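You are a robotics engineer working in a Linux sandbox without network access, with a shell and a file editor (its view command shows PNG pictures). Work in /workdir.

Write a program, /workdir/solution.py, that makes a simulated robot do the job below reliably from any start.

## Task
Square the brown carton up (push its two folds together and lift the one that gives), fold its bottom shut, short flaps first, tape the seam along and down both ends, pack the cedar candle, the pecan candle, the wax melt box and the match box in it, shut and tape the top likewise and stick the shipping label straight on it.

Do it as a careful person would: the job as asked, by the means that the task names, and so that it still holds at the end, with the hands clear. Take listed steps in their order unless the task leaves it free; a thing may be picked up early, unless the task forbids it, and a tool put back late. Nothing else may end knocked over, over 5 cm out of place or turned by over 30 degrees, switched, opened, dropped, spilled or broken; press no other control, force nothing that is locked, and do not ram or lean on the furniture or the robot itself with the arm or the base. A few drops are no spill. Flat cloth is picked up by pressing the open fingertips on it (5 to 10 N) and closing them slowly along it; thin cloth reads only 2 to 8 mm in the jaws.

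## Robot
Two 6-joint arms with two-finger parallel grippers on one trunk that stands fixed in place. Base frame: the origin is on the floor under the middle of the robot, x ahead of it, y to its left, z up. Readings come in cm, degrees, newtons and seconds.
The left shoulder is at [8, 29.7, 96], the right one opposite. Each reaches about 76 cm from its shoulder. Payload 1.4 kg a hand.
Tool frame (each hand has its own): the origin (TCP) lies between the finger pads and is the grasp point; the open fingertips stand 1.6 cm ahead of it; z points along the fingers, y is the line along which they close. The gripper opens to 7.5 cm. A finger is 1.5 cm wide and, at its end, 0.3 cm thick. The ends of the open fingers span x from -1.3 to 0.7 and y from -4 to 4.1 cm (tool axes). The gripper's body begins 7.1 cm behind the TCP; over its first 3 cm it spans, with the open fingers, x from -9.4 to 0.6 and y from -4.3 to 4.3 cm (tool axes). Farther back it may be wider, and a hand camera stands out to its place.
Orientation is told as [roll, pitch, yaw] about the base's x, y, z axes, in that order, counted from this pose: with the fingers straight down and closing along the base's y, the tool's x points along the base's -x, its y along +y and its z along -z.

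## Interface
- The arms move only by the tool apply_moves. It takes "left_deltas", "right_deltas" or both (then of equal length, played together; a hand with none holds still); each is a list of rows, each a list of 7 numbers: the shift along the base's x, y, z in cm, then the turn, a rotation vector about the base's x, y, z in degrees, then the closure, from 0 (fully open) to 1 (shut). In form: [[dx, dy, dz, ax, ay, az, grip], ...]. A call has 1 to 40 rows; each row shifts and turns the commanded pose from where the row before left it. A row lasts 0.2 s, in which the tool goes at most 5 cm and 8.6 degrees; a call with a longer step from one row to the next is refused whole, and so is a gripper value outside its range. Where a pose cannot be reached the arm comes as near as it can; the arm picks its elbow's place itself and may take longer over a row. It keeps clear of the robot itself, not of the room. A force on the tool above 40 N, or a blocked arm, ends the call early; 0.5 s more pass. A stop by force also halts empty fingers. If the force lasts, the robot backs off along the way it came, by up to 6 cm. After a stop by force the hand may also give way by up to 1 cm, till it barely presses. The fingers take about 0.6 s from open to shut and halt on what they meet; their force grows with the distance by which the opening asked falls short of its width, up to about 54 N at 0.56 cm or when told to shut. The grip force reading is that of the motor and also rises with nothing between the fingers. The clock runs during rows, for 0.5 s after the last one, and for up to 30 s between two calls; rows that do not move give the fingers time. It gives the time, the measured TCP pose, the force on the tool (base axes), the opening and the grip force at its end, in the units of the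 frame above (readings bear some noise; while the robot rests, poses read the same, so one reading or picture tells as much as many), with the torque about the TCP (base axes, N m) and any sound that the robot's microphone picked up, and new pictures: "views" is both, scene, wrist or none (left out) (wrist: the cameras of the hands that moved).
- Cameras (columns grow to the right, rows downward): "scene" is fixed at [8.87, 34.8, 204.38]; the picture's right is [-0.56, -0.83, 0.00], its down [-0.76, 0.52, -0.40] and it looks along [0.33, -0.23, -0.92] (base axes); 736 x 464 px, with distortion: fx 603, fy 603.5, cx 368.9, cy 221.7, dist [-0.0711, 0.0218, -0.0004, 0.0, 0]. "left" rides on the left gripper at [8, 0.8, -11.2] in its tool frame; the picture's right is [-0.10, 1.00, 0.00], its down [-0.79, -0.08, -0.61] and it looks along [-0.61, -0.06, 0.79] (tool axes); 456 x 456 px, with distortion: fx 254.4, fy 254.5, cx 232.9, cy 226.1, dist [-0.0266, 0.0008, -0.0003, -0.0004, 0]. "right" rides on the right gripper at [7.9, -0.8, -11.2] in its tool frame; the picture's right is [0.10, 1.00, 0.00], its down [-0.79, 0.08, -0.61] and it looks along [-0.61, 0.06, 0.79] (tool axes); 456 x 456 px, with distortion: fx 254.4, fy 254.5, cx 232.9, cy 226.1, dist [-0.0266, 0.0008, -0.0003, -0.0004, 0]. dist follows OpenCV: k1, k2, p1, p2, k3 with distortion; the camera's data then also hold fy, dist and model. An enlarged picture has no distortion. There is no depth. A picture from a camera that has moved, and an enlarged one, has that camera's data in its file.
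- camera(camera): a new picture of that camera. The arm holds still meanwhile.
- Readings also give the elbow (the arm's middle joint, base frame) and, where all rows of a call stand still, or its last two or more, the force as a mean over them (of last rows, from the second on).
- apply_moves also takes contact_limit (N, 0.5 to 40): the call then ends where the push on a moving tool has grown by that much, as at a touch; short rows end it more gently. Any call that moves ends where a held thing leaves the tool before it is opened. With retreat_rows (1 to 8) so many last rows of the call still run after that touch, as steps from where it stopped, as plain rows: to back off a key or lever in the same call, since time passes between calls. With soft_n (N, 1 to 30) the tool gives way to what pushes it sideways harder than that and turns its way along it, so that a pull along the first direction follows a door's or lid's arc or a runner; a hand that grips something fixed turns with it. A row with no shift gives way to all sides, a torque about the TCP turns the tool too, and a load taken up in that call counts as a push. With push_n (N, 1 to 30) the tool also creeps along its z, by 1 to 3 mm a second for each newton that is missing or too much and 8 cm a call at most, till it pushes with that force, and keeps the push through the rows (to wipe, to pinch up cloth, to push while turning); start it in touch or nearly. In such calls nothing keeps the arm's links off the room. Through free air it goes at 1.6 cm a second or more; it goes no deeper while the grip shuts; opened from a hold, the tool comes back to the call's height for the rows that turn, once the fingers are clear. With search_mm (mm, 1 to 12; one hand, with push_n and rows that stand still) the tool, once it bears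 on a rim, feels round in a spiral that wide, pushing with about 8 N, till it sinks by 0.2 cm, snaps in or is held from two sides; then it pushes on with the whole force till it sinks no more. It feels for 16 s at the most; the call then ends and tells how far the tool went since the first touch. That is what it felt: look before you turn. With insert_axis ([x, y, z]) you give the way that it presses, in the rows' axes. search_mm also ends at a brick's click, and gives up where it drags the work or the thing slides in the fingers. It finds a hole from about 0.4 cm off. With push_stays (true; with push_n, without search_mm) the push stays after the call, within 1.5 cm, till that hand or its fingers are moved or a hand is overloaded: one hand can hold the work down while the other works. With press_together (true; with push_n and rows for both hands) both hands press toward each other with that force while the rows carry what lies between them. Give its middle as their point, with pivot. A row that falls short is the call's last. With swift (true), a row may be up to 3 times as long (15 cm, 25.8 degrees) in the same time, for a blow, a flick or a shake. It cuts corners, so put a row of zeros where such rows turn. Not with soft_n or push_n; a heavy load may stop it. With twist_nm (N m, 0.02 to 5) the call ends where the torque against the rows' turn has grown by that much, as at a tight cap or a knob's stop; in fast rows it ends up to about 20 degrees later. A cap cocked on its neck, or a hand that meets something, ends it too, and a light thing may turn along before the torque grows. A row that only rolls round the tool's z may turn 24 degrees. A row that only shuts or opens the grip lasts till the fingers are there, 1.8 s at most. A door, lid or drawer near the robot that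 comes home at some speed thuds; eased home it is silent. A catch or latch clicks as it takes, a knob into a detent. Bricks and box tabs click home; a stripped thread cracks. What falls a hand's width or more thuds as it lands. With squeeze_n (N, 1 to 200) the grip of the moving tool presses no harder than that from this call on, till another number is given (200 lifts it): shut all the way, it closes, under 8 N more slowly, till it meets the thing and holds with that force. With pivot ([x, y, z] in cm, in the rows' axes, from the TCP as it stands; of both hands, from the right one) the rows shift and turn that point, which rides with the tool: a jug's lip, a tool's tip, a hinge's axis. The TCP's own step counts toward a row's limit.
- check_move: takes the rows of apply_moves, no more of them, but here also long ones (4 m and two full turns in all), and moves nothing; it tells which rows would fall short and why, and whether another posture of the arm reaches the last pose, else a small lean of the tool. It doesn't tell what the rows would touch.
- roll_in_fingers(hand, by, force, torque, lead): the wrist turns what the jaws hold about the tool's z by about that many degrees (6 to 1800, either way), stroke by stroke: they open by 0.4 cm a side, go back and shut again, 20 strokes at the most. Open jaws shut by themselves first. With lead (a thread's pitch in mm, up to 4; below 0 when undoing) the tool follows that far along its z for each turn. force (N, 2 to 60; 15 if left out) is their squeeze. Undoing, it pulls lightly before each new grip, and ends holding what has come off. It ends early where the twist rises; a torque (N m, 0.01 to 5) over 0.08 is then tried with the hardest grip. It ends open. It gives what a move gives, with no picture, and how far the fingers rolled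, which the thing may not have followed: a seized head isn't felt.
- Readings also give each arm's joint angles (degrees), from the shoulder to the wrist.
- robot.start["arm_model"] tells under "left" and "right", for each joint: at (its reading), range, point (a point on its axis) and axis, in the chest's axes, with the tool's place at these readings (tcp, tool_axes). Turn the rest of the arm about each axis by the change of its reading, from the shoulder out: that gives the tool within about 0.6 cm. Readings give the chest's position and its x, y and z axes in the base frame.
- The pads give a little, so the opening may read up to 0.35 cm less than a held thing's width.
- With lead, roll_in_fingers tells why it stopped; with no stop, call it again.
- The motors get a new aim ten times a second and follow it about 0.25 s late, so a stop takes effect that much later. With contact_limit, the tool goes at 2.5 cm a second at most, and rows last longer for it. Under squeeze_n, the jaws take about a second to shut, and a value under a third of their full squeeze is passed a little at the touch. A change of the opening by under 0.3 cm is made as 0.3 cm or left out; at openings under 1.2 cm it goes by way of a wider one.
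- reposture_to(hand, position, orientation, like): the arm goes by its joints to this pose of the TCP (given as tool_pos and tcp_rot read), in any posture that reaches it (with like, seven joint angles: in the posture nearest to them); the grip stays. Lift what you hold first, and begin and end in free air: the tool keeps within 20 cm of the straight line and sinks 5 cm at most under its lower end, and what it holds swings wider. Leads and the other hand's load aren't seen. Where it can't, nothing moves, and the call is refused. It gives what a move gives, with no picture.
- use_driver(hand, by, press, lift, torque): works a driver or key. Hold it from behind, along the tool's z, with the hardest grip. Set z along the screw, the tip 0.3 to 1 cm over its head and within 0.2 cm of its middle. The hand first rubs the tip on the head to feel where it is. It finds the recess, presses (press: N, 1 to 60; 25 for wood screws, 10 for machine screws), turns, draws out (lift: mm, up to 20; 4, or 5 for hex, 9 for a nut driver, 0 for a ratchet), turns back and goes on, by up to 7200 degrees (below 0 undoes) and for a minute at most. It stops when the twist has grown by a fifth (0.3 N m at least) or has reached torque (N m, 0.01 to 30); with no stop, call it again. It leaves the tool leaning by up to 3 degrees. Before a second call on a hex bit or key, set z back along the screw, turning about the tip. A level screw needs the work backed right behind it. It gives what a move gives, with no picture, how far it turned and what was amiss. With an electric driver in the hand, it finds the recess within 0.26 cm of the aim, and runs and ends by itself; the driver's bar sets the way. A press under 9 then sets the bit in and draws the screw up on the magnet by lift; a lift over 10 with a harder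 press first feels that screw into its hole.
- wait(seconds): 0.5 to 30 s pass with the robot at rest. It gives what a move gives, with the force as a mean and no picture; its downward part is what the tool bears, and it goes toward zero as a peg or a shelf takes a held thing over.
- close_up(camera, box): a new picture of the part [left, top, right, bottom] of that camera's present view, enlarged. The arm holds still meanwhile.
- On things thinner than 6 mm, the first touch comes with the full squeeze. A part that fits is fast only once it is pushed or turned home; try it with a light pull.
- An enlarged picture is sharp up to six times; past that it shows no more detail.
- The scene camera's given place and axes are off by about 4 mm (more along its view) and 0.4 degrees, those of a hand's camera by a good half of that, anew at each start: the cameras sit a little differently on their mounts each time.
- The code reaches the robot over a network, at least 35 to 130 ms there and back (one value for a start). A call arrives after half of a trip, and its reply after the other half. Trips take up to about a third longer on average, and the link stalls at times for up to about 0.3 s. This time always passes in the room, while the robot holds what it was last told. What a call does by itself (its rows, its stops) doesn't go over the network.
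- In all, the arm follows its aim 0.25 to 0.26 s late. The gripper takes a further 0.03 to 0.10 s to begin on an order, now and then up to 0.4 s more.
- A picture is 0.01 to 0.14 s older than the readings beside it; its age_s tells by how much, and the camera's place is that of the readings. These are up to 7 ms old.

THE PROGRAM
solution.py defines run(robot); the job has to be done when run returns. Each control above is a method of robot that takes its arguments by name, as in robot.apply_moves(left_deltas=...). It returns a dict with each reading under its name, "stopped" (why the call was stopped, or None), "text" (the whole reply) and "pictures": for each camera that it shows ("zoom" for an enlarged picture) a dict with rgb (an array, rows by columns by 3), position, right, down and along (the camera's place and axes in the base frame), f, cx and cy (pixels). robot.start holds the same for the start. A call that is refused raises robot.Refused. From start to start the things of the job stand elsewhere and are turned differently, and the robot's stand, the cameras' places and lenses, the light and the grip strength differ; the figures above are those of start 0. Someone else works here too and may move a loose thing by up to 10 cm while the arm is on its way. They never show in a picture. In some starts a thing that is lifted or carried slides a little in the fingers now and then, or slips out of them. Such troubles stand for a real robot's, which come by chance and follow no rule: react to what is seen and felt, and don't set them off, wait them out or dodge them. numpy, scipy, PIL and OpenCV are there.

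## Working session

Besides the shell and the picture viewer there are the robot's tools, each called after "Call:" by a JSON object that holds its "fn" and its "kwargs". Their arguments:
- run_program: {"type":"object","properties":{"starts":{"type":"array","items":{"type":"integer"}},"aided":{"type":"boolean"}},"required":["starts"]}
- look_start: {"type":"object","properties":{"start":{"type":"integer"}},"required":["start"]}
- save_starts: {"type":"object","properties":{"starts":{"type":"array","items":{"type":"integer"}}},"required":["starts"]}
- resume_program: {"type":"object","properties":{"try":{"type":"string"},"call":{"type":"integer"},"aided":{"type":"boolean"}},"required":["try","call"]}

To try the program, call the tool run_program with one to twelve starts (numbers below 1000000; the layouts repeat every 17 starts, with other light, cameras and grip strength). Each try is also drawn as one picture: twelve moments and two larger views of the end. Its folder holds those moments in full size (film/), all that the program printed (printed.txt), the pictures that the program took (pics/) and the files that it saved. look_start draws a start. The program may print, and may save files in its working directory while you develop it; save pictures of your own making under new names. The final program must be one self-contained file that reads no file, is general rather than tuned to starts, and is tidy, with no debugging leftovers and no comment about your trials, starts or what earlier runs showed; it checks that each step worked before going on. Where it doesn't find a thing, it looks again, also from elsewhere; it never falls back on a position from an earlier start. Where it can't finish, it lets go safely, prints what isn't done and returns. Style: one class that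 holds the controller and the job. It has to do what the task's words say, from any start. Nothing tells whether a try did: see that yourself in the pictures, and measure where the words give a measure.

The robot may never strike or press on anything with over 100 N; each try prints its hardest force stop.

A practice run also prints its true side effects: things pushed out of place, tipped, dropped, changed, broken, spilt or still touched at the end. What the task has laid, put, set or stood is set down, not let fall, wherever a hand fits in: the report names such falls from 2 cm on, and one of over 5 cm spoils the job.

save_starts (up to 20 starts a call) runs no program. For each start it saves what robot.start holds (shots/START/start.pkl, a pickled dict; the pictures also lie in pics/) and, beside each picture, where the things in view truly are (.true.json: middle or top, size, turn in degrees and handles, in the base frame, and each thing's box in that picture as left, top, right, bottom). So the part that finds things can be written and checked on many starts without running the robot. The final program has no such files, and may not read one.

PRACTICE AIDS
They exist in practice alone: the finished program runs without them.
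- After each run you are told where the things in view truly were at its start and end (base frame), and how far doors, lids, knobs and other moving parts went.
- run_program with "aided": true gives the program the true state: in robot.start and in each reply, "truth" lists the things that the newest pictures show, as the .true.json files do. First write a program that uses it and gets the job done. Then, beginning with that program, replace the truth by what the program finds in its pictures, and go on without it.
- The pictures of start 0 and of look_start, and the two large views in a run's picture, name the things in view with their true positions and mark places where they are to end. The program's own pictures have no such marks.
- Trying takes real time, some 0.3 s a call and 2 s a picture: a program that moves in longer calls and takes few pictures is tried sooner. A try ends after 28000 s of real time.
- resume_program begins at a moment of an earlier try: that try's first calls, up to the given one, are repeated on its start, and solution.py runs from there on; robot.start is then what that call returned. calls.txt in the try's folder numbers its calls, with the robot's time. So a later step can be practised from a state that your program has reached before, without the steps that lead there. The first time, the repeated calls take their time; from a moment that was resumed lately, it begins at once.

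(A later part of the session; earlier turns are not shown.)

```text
truly, at the end (base frame, cm): brown carton middle [32.6, 25.2, 88.4], turned -108.0 degrees; cedar candle middle [61.8, 20.1, 78.3], turned 167.0 degrees; brown carton inside top [39.7, 22.9, 92.9], turned -108.0 degrees; pecan candle middle [54.9, 29.8, 78.3], turned 167.0 degrees; wax melt box middle [53.0, 22.0, 77.8], turned 167.0 degrees; match box middle [63.8, 27.9, 77.5], turned 167.0 degrees; shipping label middle [50.8, -30.0, 83.5], turned -87.0 degrees; brown carton front bottom flap middle [34.0, 24.7, 96.9], turned to 23.4 degrees (shut 90.0, open 0.0); brown carton left bottom flap middle [41.7, 29.4, 93.4], turned to 85.7 degrees (shut 90.0, open 0.0); brown carton left wall middle [42.9, 32.9, 88.4], turned to 88.6 degrees (shut 90.0, open 0.0); brown carton front top flap middle [32.6, 25.2, 79.6], turned to 0.6 degrees (shut 90.0, open 0.0); brown carton right bottom flap middle [36.3, 12.5, 96.8], turned to -0.5 degrees (shut 90.0, open 0.0); brown carton back bottom flap middle [47.1, 20.1, 97.1], turned to -7.3 degrees (shut 90.0, open 0.0); brown carton left top flap middle [43.0, 33.0, 80.0], turned to -1.4 degrees (shut 90.0, open 0.0); brown carton back wall middle [46.6, 20.3, 88.4], turned to 91.4 degrees (shut 90.0, open 0.0); brown carton right wall middle [36.3, 12.6, 88.4], turned to 88.6 degrees (shut 90.0, open 0.0)
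truly, parts that move: brown carton back bottom flap turns from 90 (shut) to 0 (open) degrees: 0 at the start, -18.3 to 0 on the way, -7.3 at the end; brown carton front bottom flap turns from 90 (shut) to 0 (open) degrees: 0 at the start, -2.6 to 47.5 on the way, 23.4 at the end; brown carton right bottom flap turns from 90 (shut) to 0 (open) degrees: -0 at the start, -9.8 to -0 on the way, -0.5 at the end; brown carton left bottom flap turns from 90 (shut) to 0 (open) degrees: 0 at the start, -0.4 to 162.6 on the way, 85.7 at the end; brown carton back wall turns from 90 (shut) to 0 (open) degrees: 178 at the start, 45 to 178 on the way, 91.4 at the end; brown carton left wall turns from 90 (shut) to 0 (open) degrees: 2 at the start, 2 to 135 on the way, 88.6 at the end; brown carton back top flap turns from 90 (shut) to 0 (open) degrees: 0 at the start, 0 to 12.8 on the way, 12.8 at the end; brown carton front top flap turns from 90 (shut) to 0 (open) degrees: 0 at the start, 0 to 0.8 on the way, 0.6 at the end
s1=31/54 s2=40/71 s3=73/136 #124:held thing left the tool; the  [#130 Run the carton is lost from sight] [#159 Run the carton is lost from sight] [#163 Run the carton is lost from sight] [#191 Run the carton is lost from sight] real 440

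start 130: the program ran to its end; ended at 192 s after 119 calls; force stops 0; side effects: none; picture: runs/081_start130/film.png
truly, at the start (base frame, cm): brown carton middle [39.1, 0.1, 76.2], turned -81.0 degrees; cedar candle middle [52.7, 29.9, 78.3], turned -86.0 degrees; brown carton inside top [34.7, -0.6, 83.6], turned -81.0 degrees; pecan candle middle [45.5, 20.4, 78.3], turned -86.0 degrees; wax melt box middle [53.5, 20.9, 77.8], turned -86.0 degrees; match box middle [44.7, 29.5, 77.5], turned -86.0 degrees; shipping label middle [41.3, -33.6, 83.5], turned -62.0 degrees; brown carton back bottom flap middle [32.6, -15.5, 77.1], turned to 0.0 degrees (shut 90.0, open 0.0); brown carton front bottom flap middle [30.4, -1.2, 76.2], turned to 0.0 degrees (shut 90.0, open 0.0); brown carton back wall middle [41.3, -14.2, 77.1], turned to 178.0 degrees (shut 90.0, open 0.0); brown carton left bottom flap middle [30.3, 2.1, 76.8], turned to 0.0 degrees (shut 90.0, open 0.0); brown carton left wall middle [38.6, 3.3, 76.8], turned to 2.0 degrees (shut 90.0, open 0.0); order tray middle [49.0, 25.1, 76.6], turned -86.0 degrees; brown carton back top flap middle [49.9, -12.9, 77.1], turned to 0.0 degrees (shut 90.0, open 0.0); brown carton front top flap middle [47.7, 1.4, 76.2], turned to 0.0 degrees (shut 90.0, open 0.0); brown carton left top flap middle [46.9, 4.6, 76.8], turned to 0.0 degrees (shut 90.0, open 0.0)
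truly, at the end (base frame, cm): brown carton middle [38.0, -0.5, 76.2], turned -78.0 degrees; cedar candle middle [52.7, 29.9, 78.3], turned -86.0 degrees; brown carton inside top [33.7, -1.5, 83.6], turned -78.0 degrees; pecan candle middle [45.5, 20.4, 78.3], turned -86.0 degrees; wax melt box middle [53.5, 20.9, 77.8], turned -86.0 degrees; match box middle [44.7, 29.5, 77.5], turned -86.0 degrees; shipping label middle [41.3, -33.6, 83.5], turned -63.0 degrees; label feeder middle [43.6, -32.4, 79.7], turned -63.0 degrees; brown carton left wall middle [37.3, 2.7, 76.8], turned to 2.0 degrees (shut 90.0, open 0.0); brown carton right bottom flap middle [33.6, -19.6, 76.4], turned to -0.0 degrees (shut 90.0, open 0.0); brown carton left bottom flap middle [29.2, 0.9, 76.8], turned to 0.0 degrees (shut 90.0, open 0.0); brown carton right wall middle [41.8, -17.9, 76.4], turned to 2.0 degrees (shut 90.0, open 0.0); brown carton back bottom flap middle [32.5, -16.5, 77.1], turned to 0.0 degrees (shut 90.0, open 0.0); brown carton back wall middle [41.1, -14.7, 77.1], turned to 178.0 degrees (shut 90.0, open 0.0); brown carton left top flap middle [45.5, 4.4, 76.8], turned to 0.0 degrees (shut 90.0, open 0.0); brown carton front bottom flap middle [29.5, -2.4, 76.2], turned to 0.0 degrees (shut 90.0, open 0.0)
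truly, parts that move: brown carton back bottom flap turns from 90 (shut) to 0 (open) degrees: 0 at the start, 0 to 0 on the way, 0 at the end; brown carton front bottom flap turns from 90 (shut) to 0 (open) degrees: 0 at the start, 0 to 0 on the way, 0 at the end; brown carton back wall turns from 90 (shut) to 0 (open) degrees: 178 at the start, 178 to 178 on the way, 178 at the end; brown carton left bottom flap turns from 90 (shut) to 0 (open) degrees: 0 at the start, 0 to 0 on the way, 0 at the end; brown carton left wall turns from 90 (shut) to 0 (open) degrees: 2 at the start, 2 to 2 on the way, 2 at the end; brown carton back top flap turns from 90 (shut) to 0 (open) degrees: 0 at the start, 0 to 0 on the way, 0 at the end; brown carton front top flap turns from 90 (shut) to 0 (open) degrees: 0 at the start, 0 to 0.2 on the way, 0.2 at the end; brown carton left top flap turns from 90 (shut) to 0 (open) degrees: 0 at the start, 0 to 0 on the way, 0 at the end
s1=31/54 [#43 Run the label is not to be seen] s2=55/84 [#73 Run the carton does not open] [#96 Run the carton does not open] [#119 Run the carton does not open] real 207

start 132: the program ran to its end; ended at 1661 s after 815 calls; force stops 0; side effects: none; picture: runs/081_start132/film.png
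truly, at the start (base frame, cm): brown carton middle [38.5, 8.9, 76.2], turned -81.0 degrees; cedar candle middle [49.5, 41.8, 78.3], turned -82.0 degrees; brown carton inside top [34.1, 8.2, 83.6], turned -81.0 degrees; pecan candle middle [43.0, 31.8, 78.3], turned -82.0 degrees; wax melt box middle [51.0, 32.9, 77.8], turned -82.0 degrees; match box middle [41.6, 40.8, 77.5], turned -82.0 degrees; shipping label middle [44.9, -26.5, 83.5], turned -75.0 degrees; label feeder middle [47.4, -25.9, 79.7], turned -75.0 degrees; red tape gun middle [44.7, 55.5, 78.9], turned -1.0 degrees; brown carton right bottom flap middle [33.0, -10.0, 76.4], turned to -0.0 degrees (shut 90.0, open 0.0); teal t-shirt middle [39.1, 73.9, 79.1], its own corners (two of the hem, then the upper outer ends) [[35.9, 72.8, 76.9], [38.5, 72.1, 76.1], [44.9, 65.3, 76.1], [36.4, 83.9, 76.2]], the middle of its top edge [43.5, 75.6, 76.2], 21% lying open; brown carton back bottom flap middle [32.1, -6.8, 77.1], turned to 0.0 degrees (shut 90.0, open 0.0); brown carton right wall middle [41.3, -8.7, 76.4], turned to 2.0 degrees (shut 90.0, open 0.0); blunt pencil middle [52.5, -60.1, 76.4], turned -91.0 degrees; order tray middle [46.2, 36.8, 76.6], turned -82.0 degrees; blunt pencil middle [54.7, -60.1, 76.4], turned -90.0 degrees
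truly, at the end (base frame, cm): brown carton middle [47.6, -7.9, 81.2], turned -143.0 degrees; shipping label middle [44.9, -26.5, 83.5], turned -75.0 degrees; label feeder middle [47.4, -25.9, 79.7], turned -75.0 degrees; brown carton right top flap middle [37.5, -6.3, 85.7], turned to 92.9 degrees (shut 90.0, open 0.0); brown carton front top flap middle [45.4, -5.0, 86.3], turned to 90.5 degrees (shut 90.0, open 0.0); brown carton right wall middle [34.6, -8.5, 81.2], turned to 89.9 degrees (shut 90.0, open 0.0); order tray middle [46.2, 36.8, 76.6], turned -82.0 degrees; red tape gun middle [42.7, 54.6, 78.9], turned 0.0 degrees; brown carton back top flap middle [40.8, 1.0, 86.3], turned to 90.3 degrees (shut 90.0, open 0.0); brown carton left top flap middle [48.7, 2.2, 85.7], turned to 92.7 degrees (shut 90.0, open 0.0); brown carton back wall middle [38.6, 3.9, 81.2], turned to 90.1 degrees (shut 90.0, open 0.0); rubber stamp middle [70.0, -27.0, 79.9], turned -90.0 degrees; brown carton left wall middle [51.6, 4.5, 81.2], turned to 89.9 degrees (shut 90.0, open 0.0)
truly, parts that move: brown carton right bottom flap turns from 90 (shut) to 0 (open) degrees: -0 at the start, -0 to 164.2 on the way, 89.7 at the end; brown carton back bottom flap turns from 90 (shut) to 0 (open) degrees: 0 at the start, 0 to 90.4 on the way, 90 at the end; brown carton right wall turns from 90 (shut) to 0 (open) degrees: 2 at the start, 2 to 135 on the way, 89.9 at the end; brown carton left bottom flap turns from 90 (shut) to 0 (open) degrees: 0 at the start, 0 to 172 on the way, 89.7 at the end; brown carton left wall turns from 90 (shut) to 0 (open) degrees: 2 at the start, 2 to 135 on the way, 89.9 at the end; brown carton front bottom flap turns from 90 (shut) to 0 (open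) degrees: 0 at the start, 0 to 90.4 on the way, 90 at the end; brown carton left top flap turns from 90 (shut) to 0 (open) degrees: 0 at the start, -0.8 to 161.9 on the way, 92.7 at the end; brown carton back wall turns from 90 (shut) to 0 (open) degrees: 178 at the start, 45 to 178 on the way, 90.1 at the end
s1=31/52 [#43 Run the label is not to be seen] s2=61/88 s3=100/167 s4=191/380 s5=311/630 s6=395/785 s7=432/858 s8=474/937 s9=496/984 s10=609/1240 s11=769/1569 s12=785/1603 [#793 Run the label is not to be seen] [#804 Run the label is not to be seen] [#815 Run the label is not to be seen] real 2099

start 133: the program ran to its end; ended at 1876 s after 922 calls; force stops 0; side effects: none; picture: runs/081_start133/film.png
truly, at the start (base frame, cm): brown carton middle [37.9, 0.7, 76.2], turned -86.0 degrees; cedar candle middle [30.2, 20.3, 78.3], turned 82.0 degrees; brown carton inside top [33.5, 0.4, 83.6], turned -86.0 degrees; pecan candle middle [39.2, 28.1, 78.3], turned 82.0 degrees; wax melt box middle [31.3, 29.2, 77.8], turned 82.0 degrees; match box middle [38.1, 19.1, 77.5], turned 82.0 degrees; shipping label middle [34.1, -33.3, 83.5], turned -94.0 degrees; label feeder middle [36.7, -33.5, 79.7], turned -94.0 degrees; order tray middle [34.8, 24.2, 76.6], turned 82.0 degrees; brown carton left wall middle [37.7, 3.9, 76.8], turned to 2.0 degrees (shut 90.0, open 0.0); brown carton left bottom flap middle [29.4, 3.4, 76.8], turned to 0.0 degrees (shut 90.0, open 0.0); brown carton left top flap middle [46.1, 4.5, 76.8], turned to 0.0 degrees (shut 90.0, open 0.0); brown carton front bottom flap middle [29.2, 0.1, 76.2], turned to 0.0 degrees (shut 90.0, open 0.0); red tape gun middle [38.8, 43.7, 78.9], turned 4.0 degrees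; brown carton front top flap middle [46.7, 1.2, 76.2], turned to 0.0 degrees (shut 90.0, open 0.0); brown carton right bottom flap middle [30.7, -17.6, 76.4], turned to -0.0 degrees (shut 90.0, open 0.0)
truly, at the end (base frame, cm): brown carton middle [47.4, -6.8, 81.2], turned -145.0 degrees; shipping label middle [34.1, -33.3, 83.5], turned -94.0 degrees; red tape gun middle [36.9, 43.2, 78.9], turned 5.0 degrees; label feeder middle [36.7, -33.5, 79.7], turned -94.0 degrees; order tray middle [34.5, 24.6, 76.6], turned 81.0 degrees; teal t-shirt middle [34.1, 63.9, 79.1], its own corners (two of the hem, then the upper outer ends) [[30.9, 62.8, 76.9], [33.5, 62.2, 76.1], [39.9, 55.3, 76.1], [31.4, 73.9, 76.2]], the middle of its top edge [38.4, 65.6, 76.2], 21% lying open; brown carton right top flap middle [37.2, -4.8, 85.7], turned to 93.3 degrees (shut 90.0, open 0.0); brown carton right wall middle [34.2, -6.9, 81.2], turned to 88.6 degrees (shut 90.0, open 0.0); brown carton front top flap middle [45.2, -3.8, 86.3], turned to 90.6 degrees (shut 90.0, open 0.0); brown carton back wall middle [38.6, 5.2, 81.2], turned to 91.4 degrees (shut 90.0, open 0.0); folded booklet middle [56.0, 53.0, 76.1], turned 5.0 degrees; brown carton back top flap middle [40.7, 2.2, 86.3], turned to 90.0 degrees (shut 90.0, open 0.0); brown carton left top flap middle [48.8, 3.2, 85.5], turned to 96.6 degrees (shut 90.0, open 0.0)
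truly, parts that move: brown carton left wall turns from 90 (shut) to 0 (open) degrees: 2 at the start, 2 to 135 on the way, 88.6 at the end; brown carton left bottom flap turns from 90 (shut) to 0 (open) degrees: 0 at the start, -0.5 to 172 on the way, 89.7 at the end; brown carton left top flap turns from 90 (shut) to 0 (open) degrees: 0 at the start, 0 to 161.7 on the way, 96.6 at the end; brown carton front bottom flap turns from 90 (shut) to 0 (open) degrees: 0 at the start, -2.4 to 90.4 on the way, 90 at the end; brown carton front top flap turns from 90 (shut) to 0 (open) degrees: 0 at the start, -3.4 to 90.7 on the way, 90.6 at the end; brown carton right bottom flap turns from 90 (shut) to 0 (open) degrees: -0 at the start, -0 to 168.6 on the way, 89.7 at the end; brown carton back bottom flap turns from 90 (shut) to 0 (open) degrees: 0 at the start, 0 to 90.4 on the way, 90 at the end; brown carton back wall turns from 90 (shut) to 0 (open) degrees: 178 at the start, 45 to 178 on the way, 91.4 at the end
s1=31/49 s2=40/60 s3=73/127 s4=168/344 s5=289/587 s6=358/719 s7=393/790 s8=434/863 s9=454/910 [#531 Run the left flap does not stay folded] s10=613/1258 [#757 Run the tape does not lie on the seam] s11=887/1811 s12=903/1842 [#911 Run the label is not to be seen] [#922 Run the label is not to be seen] real 2430

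start 134: the program ran to its end; ended at 2069 s after 952 calls; force stops 0; side effects: none; picture: runs/081_start134/film.png
truly, at the start (base frame, cm): brown carton middle [42.7, 1.0, 76.2], turned -66.0 degrees; cedar candle middle [41.2, 21.8, 78.3], turned 88.0 degrees; brown carton inside top [38.6, -0.8, 83.6], turned -66.0 degrees; pecan candle middle [49.2, 30.6, 78.3], turned 88.0 degrees; wax melt box middle [41.2, 30.8, 77.8], turned 88.0 degrees; match box middle [49.2, 21.5, 77.5], turned 88.0 degrees; shipping label middle [46.9, -34.2, 83.5], turned -81.0 degrees; order tray middle [45.3, 26.2, 76.6], turned 88.0 degrees; label feeder middle [49.4, -33.8, 79.7], turned -81.0 degrees; brown carton left wall middle [41.4, 4.0, 76.8], turned to 2.0 degrees (shut 90.0, open 0.0); brown carton left bottom flap middle [33.7, 0.6, 76.8], turned to 0.0 degrees (shut 90.0, open 0.0); brown carton left top flap middle [49.0, 7.3, 76.8], turned to 0.0 degrees (shut 90.0, open 0.0); brown carton front bottom flap middle [34.7, -2.6, 76.2], turned to 0.0 degrees (shut 90.0, open 0.0); brown carton front top flap middle [50.7, 4.5, 76.2], turned to 0.0 degrees (shut 90.0, open 0.0); brown carton right bottom flap middle [42.2, -18.6, 76.4], turned to -0.0 degrees (shut 90.0, open 0.0); red tape gun middle [51.3, 44.6, 78.9], turned 2.0 degrees
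truly, at the end (base frame, cm): brown carton middle [49.3, -7.3, 81.2], turned -145.0 degrees; shipping label middle [43.5, 0.7, 86.5], turned -55.0 degrees; label feeder middle [49.4, -33.8, 79.7], turned -81.0 degrees; order tray middle [45.3, 26.1, 76.6], turned 88.0 degrees; red tape gun middle [50.3, 44.3, 78.9], turned 2.0 degrees; brown carton right wall middle [36.2, -7.4, 81.2], turned to 88.9 degrees (shut 90.0, open 0.0); brown carton right top flap middle [39.2, -5.2, 85.9], turned to 90.0 degrees (shut 90.0, open 0.0); teal t-shirt middle [44.1, 63.9, 79.1], its own corners (two of the hem, then the upper outer ends) [[40.9, 62.8, 76.9], [43.5, 62.2, 76.1], [49.9, 55.3, 76.1], [41.4, 73.9, 76.2]], the middle of its top edge [48.4, 65.6, 76.2], 21% lying open; brown carton back wall middle [40.6, 4.7, 81.2], turned to 91.1 degrees (shut 90.0, open 0.0); brown carton back top flap middle [42.7, 1.7, 86.3], turned to 90.1 degrees (shut 90.0, open 0.0); brown carton front top flap middle [47.2, -4.2, 86.3], turned to 90.3 degrees (shut 90.0, open 0.0); brown carton left top flap middle [50.7, 2.7, 85.8], turned to 92.3 degrees (shut 90.0, open 0.0)
truly, parts that move: brown carton left wall turns from 90 (shut) to 0 (open) degrees: 2 at the start, 2 to 135 on the way, 88.9 at the end; brown carton left bottom flap turns from 90 (shut) to 0 (open) degrees: 0 at the start, -0.2 to 168.2 on the way, 89.7 at the end; brown carton left top flap turns from 90 (shut) to 0 (open) degrees: 0 at the start, -1.6 to 161.9 on the way, 92.3 at the end; brown carton front bottom flap turns from 90 (shut) to 0 (open) degrees: 0 at the start, 0 to 90.4 on the way, 90 at the end; brown carton front top flap turns from 90 (shut) to 0 (open) degrees: 0 at the start, -3.4 to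 90.5 on the way, 90.3 at the end; brown carton right bottom flap turns from 90 (shut) to 0 (open) degrees: -0 at the start, -0 to 172 on the way, 89.7 at the end; brown carton back bottom flap turns from 90 (shut) to 0 (open) degrees: 0 at the start, 0 to 90.4 on the way, 90 at the end; brown carton back wall turns from 90 (shut) to 0 (open) degrees: 178 at the start, 45 to 178 on the way, 91.1 at the end
s1=31/58 s2=40/71 s3=72/141 s4=179/394 s5=294/642 #340:the left forearm #341:the left forearm s6=382/808 s7=419/882 #452:the left forearm #453:the left forearm s8=462/962 s9=484/1011 s10=585/1249 #697:arm would meet the other arm;  #698:arm would meet the other arm;  #699:arm would meet the other arm;  [#699 Run the left hand is held up on its way] #700:arm would meet the other arm;  [#811 Run the tape does not lie on the seam] s11=880/1894 s12=895/1924 s13=928/1983 s14=952/2068 real 2737
```

```bash
cd /workdir && cat src/p2_see.py && diff bak/src_080/p0_vis.py src/p0_vis.py
```

```text
    # ---- looking

    def placed(self, camera, picture):
        """The picture with its camera where it truly is, and with the balls that cover the robot."""
        fix = self.scene_fix if camera == 'scene' else camera_error(camera, self.read(camera), self.errors[camera])
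        balls = np.vstack([self.balls(hand, solve_joints(hand, self.measured(hand))[0]) for hand in SIDE])
        return {**moved_picture(picture, fix), 'balls': balls}

    def picture(self, camera, points=None):
        """A new picture; with points, enlarged to the part round them."""
        if points is None:
            return self.placed(camera, self.call('camera', camera=camera)['pictures'][camera])
        whole = self.placed(camera, self.scene if camera == 'scene' else self.lens(camera))
        pixels, size = project(whole, points), np.array(whole['rgb'].shape[1::-1]) - 1
        low, high = pixels.min(0).clip(0, size - 80), pixels.max(0).clip(80, size)
        box = [int(value) for value in (*low, *np.maximum(high, low + 80))]
        return self.placed(camera, self.call('close_up', camera=camera, box=box)['pictures']['zoom'])

    def lens(self, hand):
        """A picture's data for this hand's camera at the pose that it reads now."""
        return moved_picture(self.lenses[hand], self.read(hand))

    def lookouts(self, hand, target, distance, steep=.65):
        """Poses with room from which the hand's camera has the target in the free part of its picture."""
        turns = self.random.uniform((-50, -65, -110), (50, 5, 110), (400, 3))
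        R = Rotation.from_euler('XY', turns[:, :2], degrees=True).as_matrix() @ DOWN @ [spun(a)[:3, :3] for a in turns[:, 2]]
        poses = np.array([pose(target - r @ (CAMERA + distance * SIGHT), r) for r in R if r[2] @ SIGHT < -steep])
        q, margin = self.joints(hand, poses)
        free = (margin > 10) & (self.clearances(hand, q).min(-1) > FREE_AIR)
        return poses[free], q[free]

    def look_over(self, hand, target, distance=30):
        """Takes the hand to where it looks steeply down on the target."""
        for farther in (0, 6, 12):
            poses, q = self.lookouts(hand, target, distance + farther)
            if len(poses):
                way = np.abs(q - solve_joints(hand, self.aim[hand])[0]).max(1)
                return self.travel(hand, poses[np.argmin(poses[:, 2, :3] @ SIGHT + way / 600)])
        raise RuntimeError(f'the {hand} hand has no room to look')

    def look_at_carton(self, flaps=(), doubt=1.5, hands=(), bent=1.):
        """Fits the carton's place, its walls' angle and these flaps' angles to new pictures. Gives how well they fit.

        Doubt: by how many cm it may have moved. Bent: by how many degrees its walls may have.
        """
        K, folds = self.carton, self.folds
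        points = plate_points(carton_plates(K, folds, self.angle))
        pictures = [self.picture('scene', box_corners(pose(points.mean(0)), np.ptp(points, axis=0) / 2 + 2 + doubt))]
        if shown(pictures[0], points).mean() < .7:
            hands = [hand for hand in SIDE if shown(self.placed(hand, self.lens(hand)), points).mean() > .25]
        pictures += [self.picture(hand) for hand in hands]

        def state(p):
            changed = {**folds, **dict(zip(flaps, p[4:]))}
            upright = 0 if abs(K[2, 2]) > .7 else WIDTH / 2 * (sin(p[3]) - sin(self.angle))
            return pose((p[0], p[1], upright), np.eye(3)) @ turned(K, K[:3, 3], Z, p[2]), changed, p[3]

        guess = vec(0, 0, 0, self.angle, *(folds.get(flap, 0) for flap in flaps))
        spread = vec(1.5, 1.5, 5, bent, *[12] * len(flaps))

        def fit(start):
            views = lambda p: card_views(pictures, plate_points(carton_plates(*state(p))))
            boxes = lambda p: list(carton_plates(*state(p)).values())
            p, edges = fit_boxes(views(start), boxes, start, spread, (4, 2, .8), self.random)
            return p, edges, outline_match(views(p), boxes(p))

        shift = likeliest_shift(pictures[0], card_likeness(pictures[0], self.card), points, doubt)
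        p, edges, match = max(fit(guess), fit(np.r_[shift, guess[3:]]), key=lambda found: sum(found[1:]))
        if flaps:
            unfolded = fit(np.r_[p[:4], guess[4:] - 44])
            self.log_('flap', [p[4], unfolded[0][4]], [10 * edges, 10 * unfolded[1]])
            p, edges, match = unfolded if unfolded[1] > edges + .02 else (p, edges, match)
        self.place_carton(*state(p))
        self.seen_(match, len(pictures))
        return match

    def carton_moved(self, **options):
        """Looks at the carton again, farther round if need be. True if it is not where it was."""
        before, angle = self.carton, self.angle
        if self.look_at_carton(**options) < GOOD_FIT:
            self.place_carton(before, angle=angle)
            if self.look_at_carton(**{**options, 'doubt': 12}) < POOR_FIT:
                self.place_carton(before, angle=angle)
                raise RuntimeError('the carton is lost from sight')
        return apart(before, self.carton) > 1.2

    def till_still(self, **options):
        """Yields anew for as long as the carton is afterwards found to have been moved."""
        for _ in range(4):
            yield
            if not self.carton_moved(**options):
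                return
        raise RuntimeError('the carton does not stay in its place')

    def find_carton(self):
        """Finds the flat carton in the scene camera's picture, or else in those of the hands."""
        for camera in ('scene', *SIDE):
            if camera in SIDE:
                self.look_over(camera, vec(42, 0, TABLE), 48)
            flat, score = flat_carton(self.picture(camera))
            if score > .45:
                self.place_carton(lying(flat, FLAT))
                if self.look_at_carton(hands=[camera] * (camera in SIDE), bent=.2) > GOOD_FIT:
                    return
            if camera in SIDE:
                self.park(camera)
        raise RuntimeError('the flat carton is not to be seen')

    def sight_of_carton(self, camera):
        """What a new picture shows of the carton: the hand's reading, the picture as read, and points on edges in it."""
        plates = carton_plates(self.carton, None, FLAT)
        points, boxes = plate_points(plates), list(plates.values())
        picture = self.picture(camera, box_corners(pose(points.mean(0)), np.ptp(points, axis=0) / 2 + 3) if camera == 'scene' else None)
        pivot = picture['position'] if camera == 'scene' else self.measured(camera)[:3, 3]
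        build = lambda p: [(inverse(nudge(p, pivot)) @ M, half) for M, half in boxes]
        spread = (.5, .5, .5, .5, .5, .5) if camera == 'scene' else (1, 1, 1, 3.5, 3.5, 3.5)
        p, quality = fit_boxes(card_views([picture], points), build, np.zeros(6), spread, (6, 2.5, 1, .5), self.random, .7)
        numbers, local, normals, _ = visible_edges(picture, build(p), .7)
        if quality < .45 or len(numbers) < 60:
            return None
        return (camera, camera in SIDE and self.read(camera), picture, on_boxes(boxes, numbers, local),
                project(picture, on_boxes(build(p), numbers, local)), normals)

    def calibrate(self):
        """Looks at the flat carton from several postures, and works out the arms' errors and the cameras'."""
        K = self.carton
        sights = [self.sight_of_carton('scene')]
        for hand in SIDE:
            poses, q = map(np.concatenate, zip(*(self.lookouts(hand, apply(K, (along * SIDE[hand], 0, 0)), distance)
                                                 for along, distance in ((7, 30), (0, 36), (7, 38)))))
            if len(poses) < 6:
                raise RuntimeError(f'the {hand} hand has no room to look at the carton')
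            q = q / (15, 15, 20, 25, 35, 70)
            chosen = [np.linalg.norm(q - np.median(q, axis=0), axis=1).argmin()]
            while len(chosen) < 6:
                chosen.append(np.linalg.norm(q[:, None] - q[chosen], axis=-1).min(1).argmax())
            for k in sorted(chosen, key=lambda k: q[k, 5]):
                self.travel(hand, poses[k], gap=0)
                sights.append(self.sight_of_carton(hand))
            self.park(hand, K[:3, 3])
        sights = [sight for sight in sights if sight]
        p, misfits = solve_errors(sights, K[:3, 3])
        self.log_('calibration', p * 10, misfits)
        if min(sum(sight[0] == hand and misfit < 3.5 for sight, misfit in zip(sights, misfits)) for hand in SIDE) < 3:
            return False
        self.scene_fix = nudge(p[3:9], self.scene['position'])
        for hand, errors in zip(SIDE, p[9:].reshape(2, -1)):
            self.errors[hand], self.aim[hand] = errors, true_pose(hand, self.aim[hand], errors)
        self.place_carton(nudge(vec(p[0], p[1], 0, 0, 0, p[2]), K[:3, 3]) @ K)
        self.overviews = [moved_picture(picture, camera_error(camera, read, self.errors[camera]))
                          for camera, read, picture, *_ in sights if camera in SIDE]
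        return True

    def find_bench(self):
        """Finds the table's near edge and the board that leans at its back."""
        xs, ys = np.arange(10, 90, .5), self.carton[1, 3] + np.arange(-35, 35, .5)
        points = grid(np.eye(4), xs, ys, TABLE)
        pictures = [self.picture('scene'), *self.overviews]
        visible = np.array([shown(picture, points) for picture in pictures])
        red, blue, light = np.moveaxis([seen_at(picture, tint(picture), points) for picture in pictures], -1, 0)
        share = lambda found: (found & visible).sum(0) / np.maximum(visible.sum(0), 1)
        brown, white = share(red - blue > .28), share((red - blue < .28) & (light > 4.8))
        ahead = xs > self.carton[0, 3]
        rise = lambda profile: np.convolve(profile, np.repeat([1, -1], 5), 'same')
        self.edge = xs[np.where(ahead | (xs < 13), -9, rise((brown > .75).mean(1))).argmax()]
        foot = np.where(ahead & (xs < 86), rise((white > .5).mean(1)), -9).argmax()
        across = ys[cv2.blur(white[foot + 1:foot + 4].mean(0)[None], (5, 1))[0] > .5]
        if len(across) < 20:
            across = ys
        self.world['table'] = (pose((self.edge + 50, 0, TABLE - 20)), vec(50, 120, 20))
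        self.world['board'] = (pose((xs[foot], (across[0] + across[-1]) / 2, TABLE), rot(Y, 35)) @ pose((0, 0, 16)),
                               vec(.3, np.ptp(across) / 2, 16))
        self.bench = vec((self.edge + xs[foot]) / 2, self.carton[1, 3], TABLE)

    def spot(self, picture, colour, shape, near, radius):
        """The place near a point at which the picture shows this shape in this colour, or None."""
        found = [(misfit + .01 * far, M) for misfit, M in sightings(picture, colour, shape)
                 if misfit < .16 and (far := np.linalg.norm(M[:2, 3] - near[:2])) < radius]
        return min(found, key=lambda sight: sight[0])[1] if found else None

    def see_items(self, picture, names=tuple(ITEMS), radius=14):
        """Notes where the picture shows these things. Gives the names of those that it shows."""
        seen = []
        for name in names:
            colour, shape, size = ITEMS[name]
            near = self.items[name][:3, 3] if name in self.items else vec(self.bench[0], self.carton[1, 3] + 30, TRAY)
            M = self.spot(picture, colour, shape + TRAY * Z, near, radius if name in self.items else 30)
            if M is not None:
                was = heading(self.items.get(name, M)[:, 0])
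                yaw = was + ('candle' not in name) * wrap(heading(M[:, 0]) - was, 180)
                self.place_item(name, pose((*M[:2, 3], TRAY + size[2] / 2), rot(Z, yaw)))
                seen.append(name)
        return seen

    def fit_gun(self, pictures, place, spread):
        """Of the poses that place makes of some parameters, the one that fits the gun's red parts, and how well it does."""
        views = [(picture, colour_likeness(picture, 'red')) for picture in pictures]
        p, quality = fit_boxes(views, lambda p: [(place(p) @ M, half) for M, half in GUN_RED], np.zeros(len(spread)), spread,
                               (4, 1.5, .5), self.random, .5)
        return place(p), quality

    def see_gun(self, picture):
        """Notes where the picture shows the gun lying. False if it does not show it."""
        height = TABLE + GUN_HEIGHT
        hubs, handles = ([M[:3, 3] for misfit, M in sightings(picture, 'red', shape) if misfit < .25]
                         for shape in (disc(HUB_RADIUS, 0, 0, height + HUB[2]), block(13, 2.2, height - 1.1, height + 1.1)))
        span = (HUB - HANDLE) * (1, 1, 0)
        guesses = [pose((hub + handle) / 2 + height * Z) @ spun(heading(hub - handle) - heading(span)) @ pose(-(HUB + HANDLE) / 2 * (1, 1, 0))
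                   for hub in hubs for handle in handles if abs(np.linalg.norm(hub - handle) - np.linalg.norm(span)) < 1.2]
        for guess in guesses[:3] + [self.gun] * (self.gun is not None):
            H, quality = self.fit_gun([picture], lambda p: guess @ pose((p[0], p[1], 0)) @ spun(p[2]), (1.5, 1.5, 8))
            self.log_('gun', H, quality * 10)
            if quality > .65:
                self.place_gun(H)
                return True
        return False

    def see_label(self, picture):
        """Notes where the picture shows the label on its feeder. False if it does not show it."""
        near = vec(self.bench[0], self.carton[1, 3] - 28, 0) if self.label is None else self.label[:3, 3]
        M = self.spot(picture, 'white', block(LABEL_LENGTH, LABEL_WIDTH, LABEL_HEIGHT, LABEL_HEIGHT), near, 25)
        if M is not None:
            self.label = pose(M[:3, 3] + LABEL_HEIGHT * Z) @ spun(wrap(heading(M[:, 0]), 180))
            self.world['feeder'] = (self.label @ pose((1.4, 0, -3.75)), vec(7.2, 6, 3.75))
        return M is not None

    def see_cloth(self, picture):
        """Notes the heap of cloth beside the gun as something to keep clear of."""
        points = grid(np.eye(4), np.arange(15, 75.), np.arange(20, 100.), TABLE + 2)
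        heap = points[(seen_at(picture, colour_masks(picture, 'teal')[2].astype(np.uint8), points) > 0) & shown(picture, points)]
        if len(heap) > 30:
            low, high = np.quantile(heap, (.01, .99), axis=0) + vec((0, 0, -2), (0, 8, 5))
            self.world['cloth'] = (pose((low + high) / 2), (high - low) / 2)

    def seek(self, hand, see, places, what, distance=32):
        """Looks from above each of the places in turn till the thing is seen."""
        for place in places:
            self.look_over(hand, place, distance)
            if see(self.picture(hand)):
                return
        raise RuntimeError(f'the {what} is not to be seen')

    def get_bearings(self):
        """Finds the flat carton, and calibrates the arms on it."""
        self.world['unknown'] = (pose((70, 0, TABLE)), vec(50, 120, 8))
        for hand in SIDE:
            self.park(hand)
        self.find_carton()
        self.world['board'] = (pose((self.carton[0, 3] + REACH + 3, 0, TABLE), rot(Y, 35)) @ pose((0, 0, 16)), vec(.3, 40, 16))
        if not self.calibrate():
            raise RuntimeError('the hand cameras do not agree on the carton')

    def survey(self):
        """Finds the things round the carton."""
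        self.find_bench()
        whole = self.picture('scene')
        self.card = card_colour(whole, plate_points(carton_plates(self.carton, None, FLAT)))
        for see in (self.see_items, self.see_gun, self.see_label):
            see(whole)
        beside = lambda *steps: [self.bench + (x, y, 3) for y in steps for x in (0, -6)]
        known = lambda M: [] if M is None else [M[:3, 3]]
        self.seek('right', self.see_label, known(self.label) + beside(-28, -36), 'label', 28)
        self.park('right', self.bench)
        self.seek('left', lambda picture: self.see_cloth(picture) or self.see_gun(picture), known(self.gun) + beside(50, 58, 42), 'tape gun', 42)
        middle = [np.mean([M[:3, 3] for M in self.items.values()], 0)] * 2 if self.items else []
        self.seek('left', lambda picture: self.see_items(picture) and len(self.items) == len(ITEMS), middle + beside(30, 38), 'goods')
        middle = np.mean([M[:2, 3] for M in self.items.values()], 0)
        self.world['tray'] = (pose((*middle, TABLE + .6), self.items['wax melt box'][:3, :3]), vec(9.5, 8.5, .6))
        del self.world['unknown']
108a109,122
> def outline_match(views, boxes):
>     """Up to 1: how well the pictures show the thing just inside the boxes' outline, and something else just outside."""
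>     matches = []
>     for picture, likeness in views:
>         numbers, local, normals, outline = visible_edges(picture, boxes, 1.)
>         if outline.any():
>             points = on_boxes(boxes, numbers, local)
>             pixels, step = project(picture, points), .6 * picture['f'] * normals / ((points - picture['position']) @ picture['along'])[:, None]
>             inside, outside = (cv2.remap(likeness, *(pixels + way * step).astype(np.float32).T[:, None], cv2.INTER_LINEAR)[0] for way in (-1, 1))
>             clear = np.isinf(first_hits(picture['position'], unit(rays(picture, pixels + step)), boxes)[0])
>             matches.extend((inside - outside)[outline & clear] / 2)
>     return np.mean(matches or 0)
> 
> 
214c228
< def likeliest_shift(views, points, doubt):
---
> def likeliest_shift(picture, likeness, points, doubt):
218c232
<     for yaw in np.linspace(-3, 3, 7) * min(8, 1.5 * doubt):
---
>     for yaw in np.linspace(-3, 3, 7) * min(12, 1.5 * doubt):
220c234
<         scores = sum(seen_at(picture, likeness, moved).mean(1) for picture, likeness in views) - .002 * np.linalg.norm(shifts, axis=1)
---
>         scores = (seen_at(picture, likeness, moved) * shown(picture, moved)).mean(1) - .002 * np.linalg.norm(shifts, axis=1)
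252,253c266,267
< ITEMS = {'wax melt box': ('purple', block(7, 4.8, 0, 2.8), vec(7, 4.8, 2.8)),
<          'match box': ('red', block(6.6, 4, 0, 2.2), vec(6.6, 4, 2.2)),
---
> ITEMS = {'match box': ('red', block(6.6, 4, 0, 2.2), vec(6.6, 4, 2.2)),
>          'wax melt box': ('purple', block(7, 4.8, 0, 2.8), vec(7, 4.8, 2.8)),
256,258c270,274
< # Where the goods go in the carton, clear of the short flaps' sweep: x and y as they are set down, and y in the end.
< BERTHS = {'wax melt box': (-2.3, .3, 4.85), 'match box': (4.5, .3, 4.5),
<           'cedar candle': (-2, -2.8, -4.55), 'pecan candle': (2, -.8, -.8)}
---
> # Where the goods go in the carton, clear of the short flaps' sweep: x and y as they are set down, and how far they are
> # then pushed along y. The hand has room in the carton while its fingertips are no farther out along x than FARTHEST_OUT.
> BERTHS = {'match box': (4.5, .3, 3.3), 'wax melt box': (-2.5, .3, 4.55),
>           'cedar candle': (2.15, -2.8, -1.75), 'pecan candle': (-2.25, -1.2, 0)}
> FARTHEST_OUT = 2.5
283,285c299,301
<     """The tool's pose in the frame of the thing that it holds."""
<     height = max(ITEMS[name][2][2] / 2 - 1.8, -.3)
<     return spun(yaw) @ spun(side, 0) @ tip_pose(vec(.2, 0, height), rot(X, 180) @ rot(Y, tilt))
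---
>     """The tool's pose in the frame of the thing that it holds; off its middle if its berth is farther out than the hand gets."""
>     back, height = max(abs(BERTHS[name][0]) - FARTHEST_OUT, 0), max(ITEMS[name][2][2] / 2 - 1.8, -.3)
>     return spun(yaw) @ spun(side, 0) @ tip_pose(vec(.2 - back, 0, height), rot(X, 180) @ rot(Y, tilt))
296c312
<     return 6 + 3 * out
---
>     return 6 + 3 * min(out, FARTHEST_OUT)
316a333,341
> 
> 
> def pushed_side(name, M):
>     """Where a finger meets the thing, which lies at M in the carton, in order to push it on; and how far it has yet to go."""
>     x, y, far = BERTHS[name]
>     way, half = np.sign(far), ITEMS[name][2][1] / 2
>     at = np.sign(x) * np.clip(np.sign(x) * M[0, 3] + .3, 1.8, max(FARTHEST_OUT + .6, np.sign(x) * M[0, 3] - 2.2))
>     side = M[1, 3] + ((at - M[0, 3]) * M[1, 0] - way * half) / max(M[0, 0], .6)
>     return at, side, way * (y + far - way * half - side)
```

```bash
cd /workdir && tail -c 1500 runs/081_start132/log.txt; echo; cat dev/lib.py dev/show.py
```

```text
ip
  #705 NOTE heard rip
  #706 NOTE heard rip
<: [] 0.5 0.3>   #711 NOTE heard rip
  #712 NOTE heard rip, snap, rip
  #713 NOTE heard rip, snap, rip
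  #714 NOTE heard snap
<hold: [8] 2.7> #722 saw q0.86/1 lt86 err[-0.1 0.0 0.1]-0,-0 | bt90 K[43.1 -2.0 81.2] x37
<hold: [8] 2.7> #726 saw q0.85/1 lt86 err[-0.1 0.0 0.1]-0,-0 | 
<grip: [0 3 1] 8.3>   #731 NOTE heard rip
  #732 NOTE heard rip
  #733 NOTE heard rip
  #736 NOTE heard rip
  #738 NOTE heard rip
  #739 NOTE heard rip
  #740 NOTE heard rip, rip, rip
  #741 NOTE heard rip
  #742 NOTE heard rip, rip
  #743 NOTE heard rip
<: [] 0.5 0.2>   #748 NOTE heard rip
  #749 NOTE heard rip
  #751 NOTE heard snap, rip, snap, rip
  #752 NOTE heard snap
#759 saw q0.84/1 lt86 err[-0.1 0.0 0.1]-0,-0 | ft90 lb90 lt93 rt93
<tape: [] 1.0> <wall: [] 1.0> <grip: [0 -1 0] 8.6> 
@s11=769 t1569 <gun: [26.9 59.0 78.9]-26 7.8> <grip: [-1 -9 0] 6.5> 
@s12=785 t1603 <work on the carton: [45.0 -1.0 81.3]36 1.2> <take the label: [30 -1 20] 1.1> 
attempt>lay_label>take_label>seek

@e2=793 t1617 Could not lay the label on: the label is not to be seen.
#796 saw q0.86/1 lt86 err[-0.1 0.0 0.1]-0,-0 | 
<work on the carton: [45.0 -1.0 81.3]36 1.2> <take the label: [30 -1 20] 1.1> 
attempt>lay_label>take_label>seek

@e3=804 t1641 Could not lay the label on: the label is not to be seen.
#807 saw q0.86/1 lt86 err[-0.1 0.0 0.1]-0,-0 | 
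<work on the carton: [45.0 -1.0 81.3]36 1.2> <take the label: [30 -1 20] 1.1> 
attempt>lay_label>take_label>seek

@e4=815 t1661 
import os,sys,json,glob,pickle
from PIL import Image
for f in sorted(glob.glob('/workdir/src/p[0-8]*.py')): pass
exec(''.join(open(f).read() for f in sorted(glob.glob('/workdir/src/p[0-8]*.py')))+open('/workdir/src/dev.py').read())
def rundir(run): return sorted(glob.glob('/workdir/runs/*'))[-1] if run=='L' else (run if '/' in run else sorted(glob.glob(f'/workdir/runs/{run.replace(".","_start")}*'))[0])
def load(run,name):
    d=rundir(run); f=sorted(glob.glob(f'{d}/pics/{name}*.png'))[0][:-4]
    p=json.load(open(f+'.json')); p={k:(np.array(v) if isinstance(v,list) else v) for k,v in p.items()}
    p['rgb']=np.array(Image.open(f+'.png').convert('RGB')); return p
def ortho(pic,x0,x1,y0,y1,z,k=40,grid=1,M=np.eye(4)):
    xs=x1-(np.arange(int((x1-x0)*k))+.5)/k; ys=y1-(np.arange(int((y1-y0)*k))+.5)/k
    P=apply(M,np.stack(np.broadcast_arrays(xs[:,None],ys[None,:],z),-1))
    uv=project(pic,P).astype(np.float32)
    im=cv2.remap(pic['rgb'],uv[...,0],uv[...,1],cv2.INTER_CUBIC)
    if grid:
        for x in range(int(np.ceil(x0)),int(x1)+1):
            if x%grid: continue
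            cv2.putText(im,str(x),(0,int((x1-x)*k)+4),0,.35,(255,255,0))
            for y in range(int(np.ceil(y0)),int(y1)+1):
                if y%grid==0: cv2.circle(im,(int((y1-y)*k),int((x1-x)*k)),1,(0,255,255),-1)
        for y in range(int(np.ceil(y0)),int(y1)+1):
            if y%grid==0: cv2.putText(im,str(y),(int((y1-y)*k)-7,10),0,.35,(255,255,0))
    return im
def save(*ims,out='/workdir/dev/o.png',cols=None,s=1):
    if s!=1: ims=[cv2.resize(i,None,fx=s,fy=s,interpolation=cv2.INTER_AREA if s<1 else cv2.INTER_CUBIC) for i in ims]
    cols=cols or len(ims); h=max(i.shape[0] for i in ims); w=max(i.shape[1] for i in ims)
    W=np.zeros((h*((len(ims)+cols-1)//cols),w*cols,3),np.uint8)
    for j,i in enumerate(ims):
        if i.ndim==2: i=np.dstack([i]*3)
        W[(j//cols)*h:(j//cols)*h+i.shape[0],(j%cols)*w:(j%cols)*w+i.shape[1]]=i
    Image.fromarray(W).save(out)
def truth_of(i):
    Tt={}
    for c in ['scene','left','right']:
        for t in json.load(open(f'/workdir/shots/{i}/pics/000_{c}.true.json'))['things']: Tt[t['name']]=t
    return Tt
OFF={0:(0,0),1:(-10,-5),2:(5,-5),3:(5,5),4:(0,5),5:(5,-5),6:(-5,0),7:(-5,0),8:(-10,-5),9:(-10,0),10:(0,-5),11:(-5,-5),12:(-5,5),13:(-5,5),14:(-10,-5),15:(0,-5),16:(0,10)}
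def overlay(pic,boxes,im=None,col=None,sp=.4):
    im=pic['rgb'].copy() if im is None else im
    n,l,nr,o=visible_edges({"balls":np.zeros((0,4)),**pic},boxes,sp)
    for p,oo in zip(project(pic,on_boxes(boxes,n,l)),o): cv2.circle(im,(int(p[0]*16),int(p[1]*16)),10,col or ((0,255,0) if oo else (0,200,255)),-1,cv2.LINE_AA,4)
    return im
def shot(i,cam='scene'):
    st=pickle.load(open(f'/workdir/shots/{i}/start.pkl','rb')); p=st['pictures'][cam]
    return {k:np.array(v) if isinstance(v,list) else v for k,v in p.items()},st
def logged(run):
    out={}
    for r in pickle.load(open(rundir(run)+'/replies.pkl','rb')):
        if 'pic' in r: r['pic']['rgb']=cv2.imdecode(r['pic']['rgb'],1)
        out[r['n']]=r
    return out
def show(run,ns,h=400,cols=3):
    L=logged(run); al=[n for n in L if 'pic' in L[n]]; ims=[]
    for n in ns:
        n=al[n] if n<0 else min(al,key=lambda a:abs(a-n)); i=L[n]['pic']['rgb']; i=cv2.resize(i,(int(i.shape[1]*h/i.shape[0]),h),interpolation=cv2.INTER_AREA)
        cv2.putText(i,str(n),(2,14),0,.5,(255,255,0)); ims.append(i)
    save(*ims,cols=min(cols,len(ims)))
def ctl(run,mark):
    class Dry: pass
    c=Dev.__new__(Dev); c.__dict__.update(pickle.loads(pickle.load(open(rundir(run)+'/marks.pkl','rb'))[mark])); c.dry=True; return c
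def trueK(r):
    c=Dev.__new__(Dev); c.now={t['name']:t for t in r['truth']}; return c.K(),c.lw()
def dryctl(i):
    import io,contextlib
    g=dict(globals()); g['ns']={}; src=open('/workdir/dev/dry.py').read(); exec(src[src.index('class Dry'):src.index('if __name__')],g)
    d=g['Dry'](i); c=DryDev(d); c.verbose=False
    with contextlib.redirect_stdout(io.StringIO()): c.survey()
    return c
exec(open('/workdir/dev/lib.py').read())
a=sys.argv[1:]; o={'h':400,'c':3}
for k in o:
    for x in a[1:]:
        if x[0]==k: o[k]=int(x[1:]); a.remove(x)
show(a[0],list(map(int,a[1:])),o['h'],o['c'])
```

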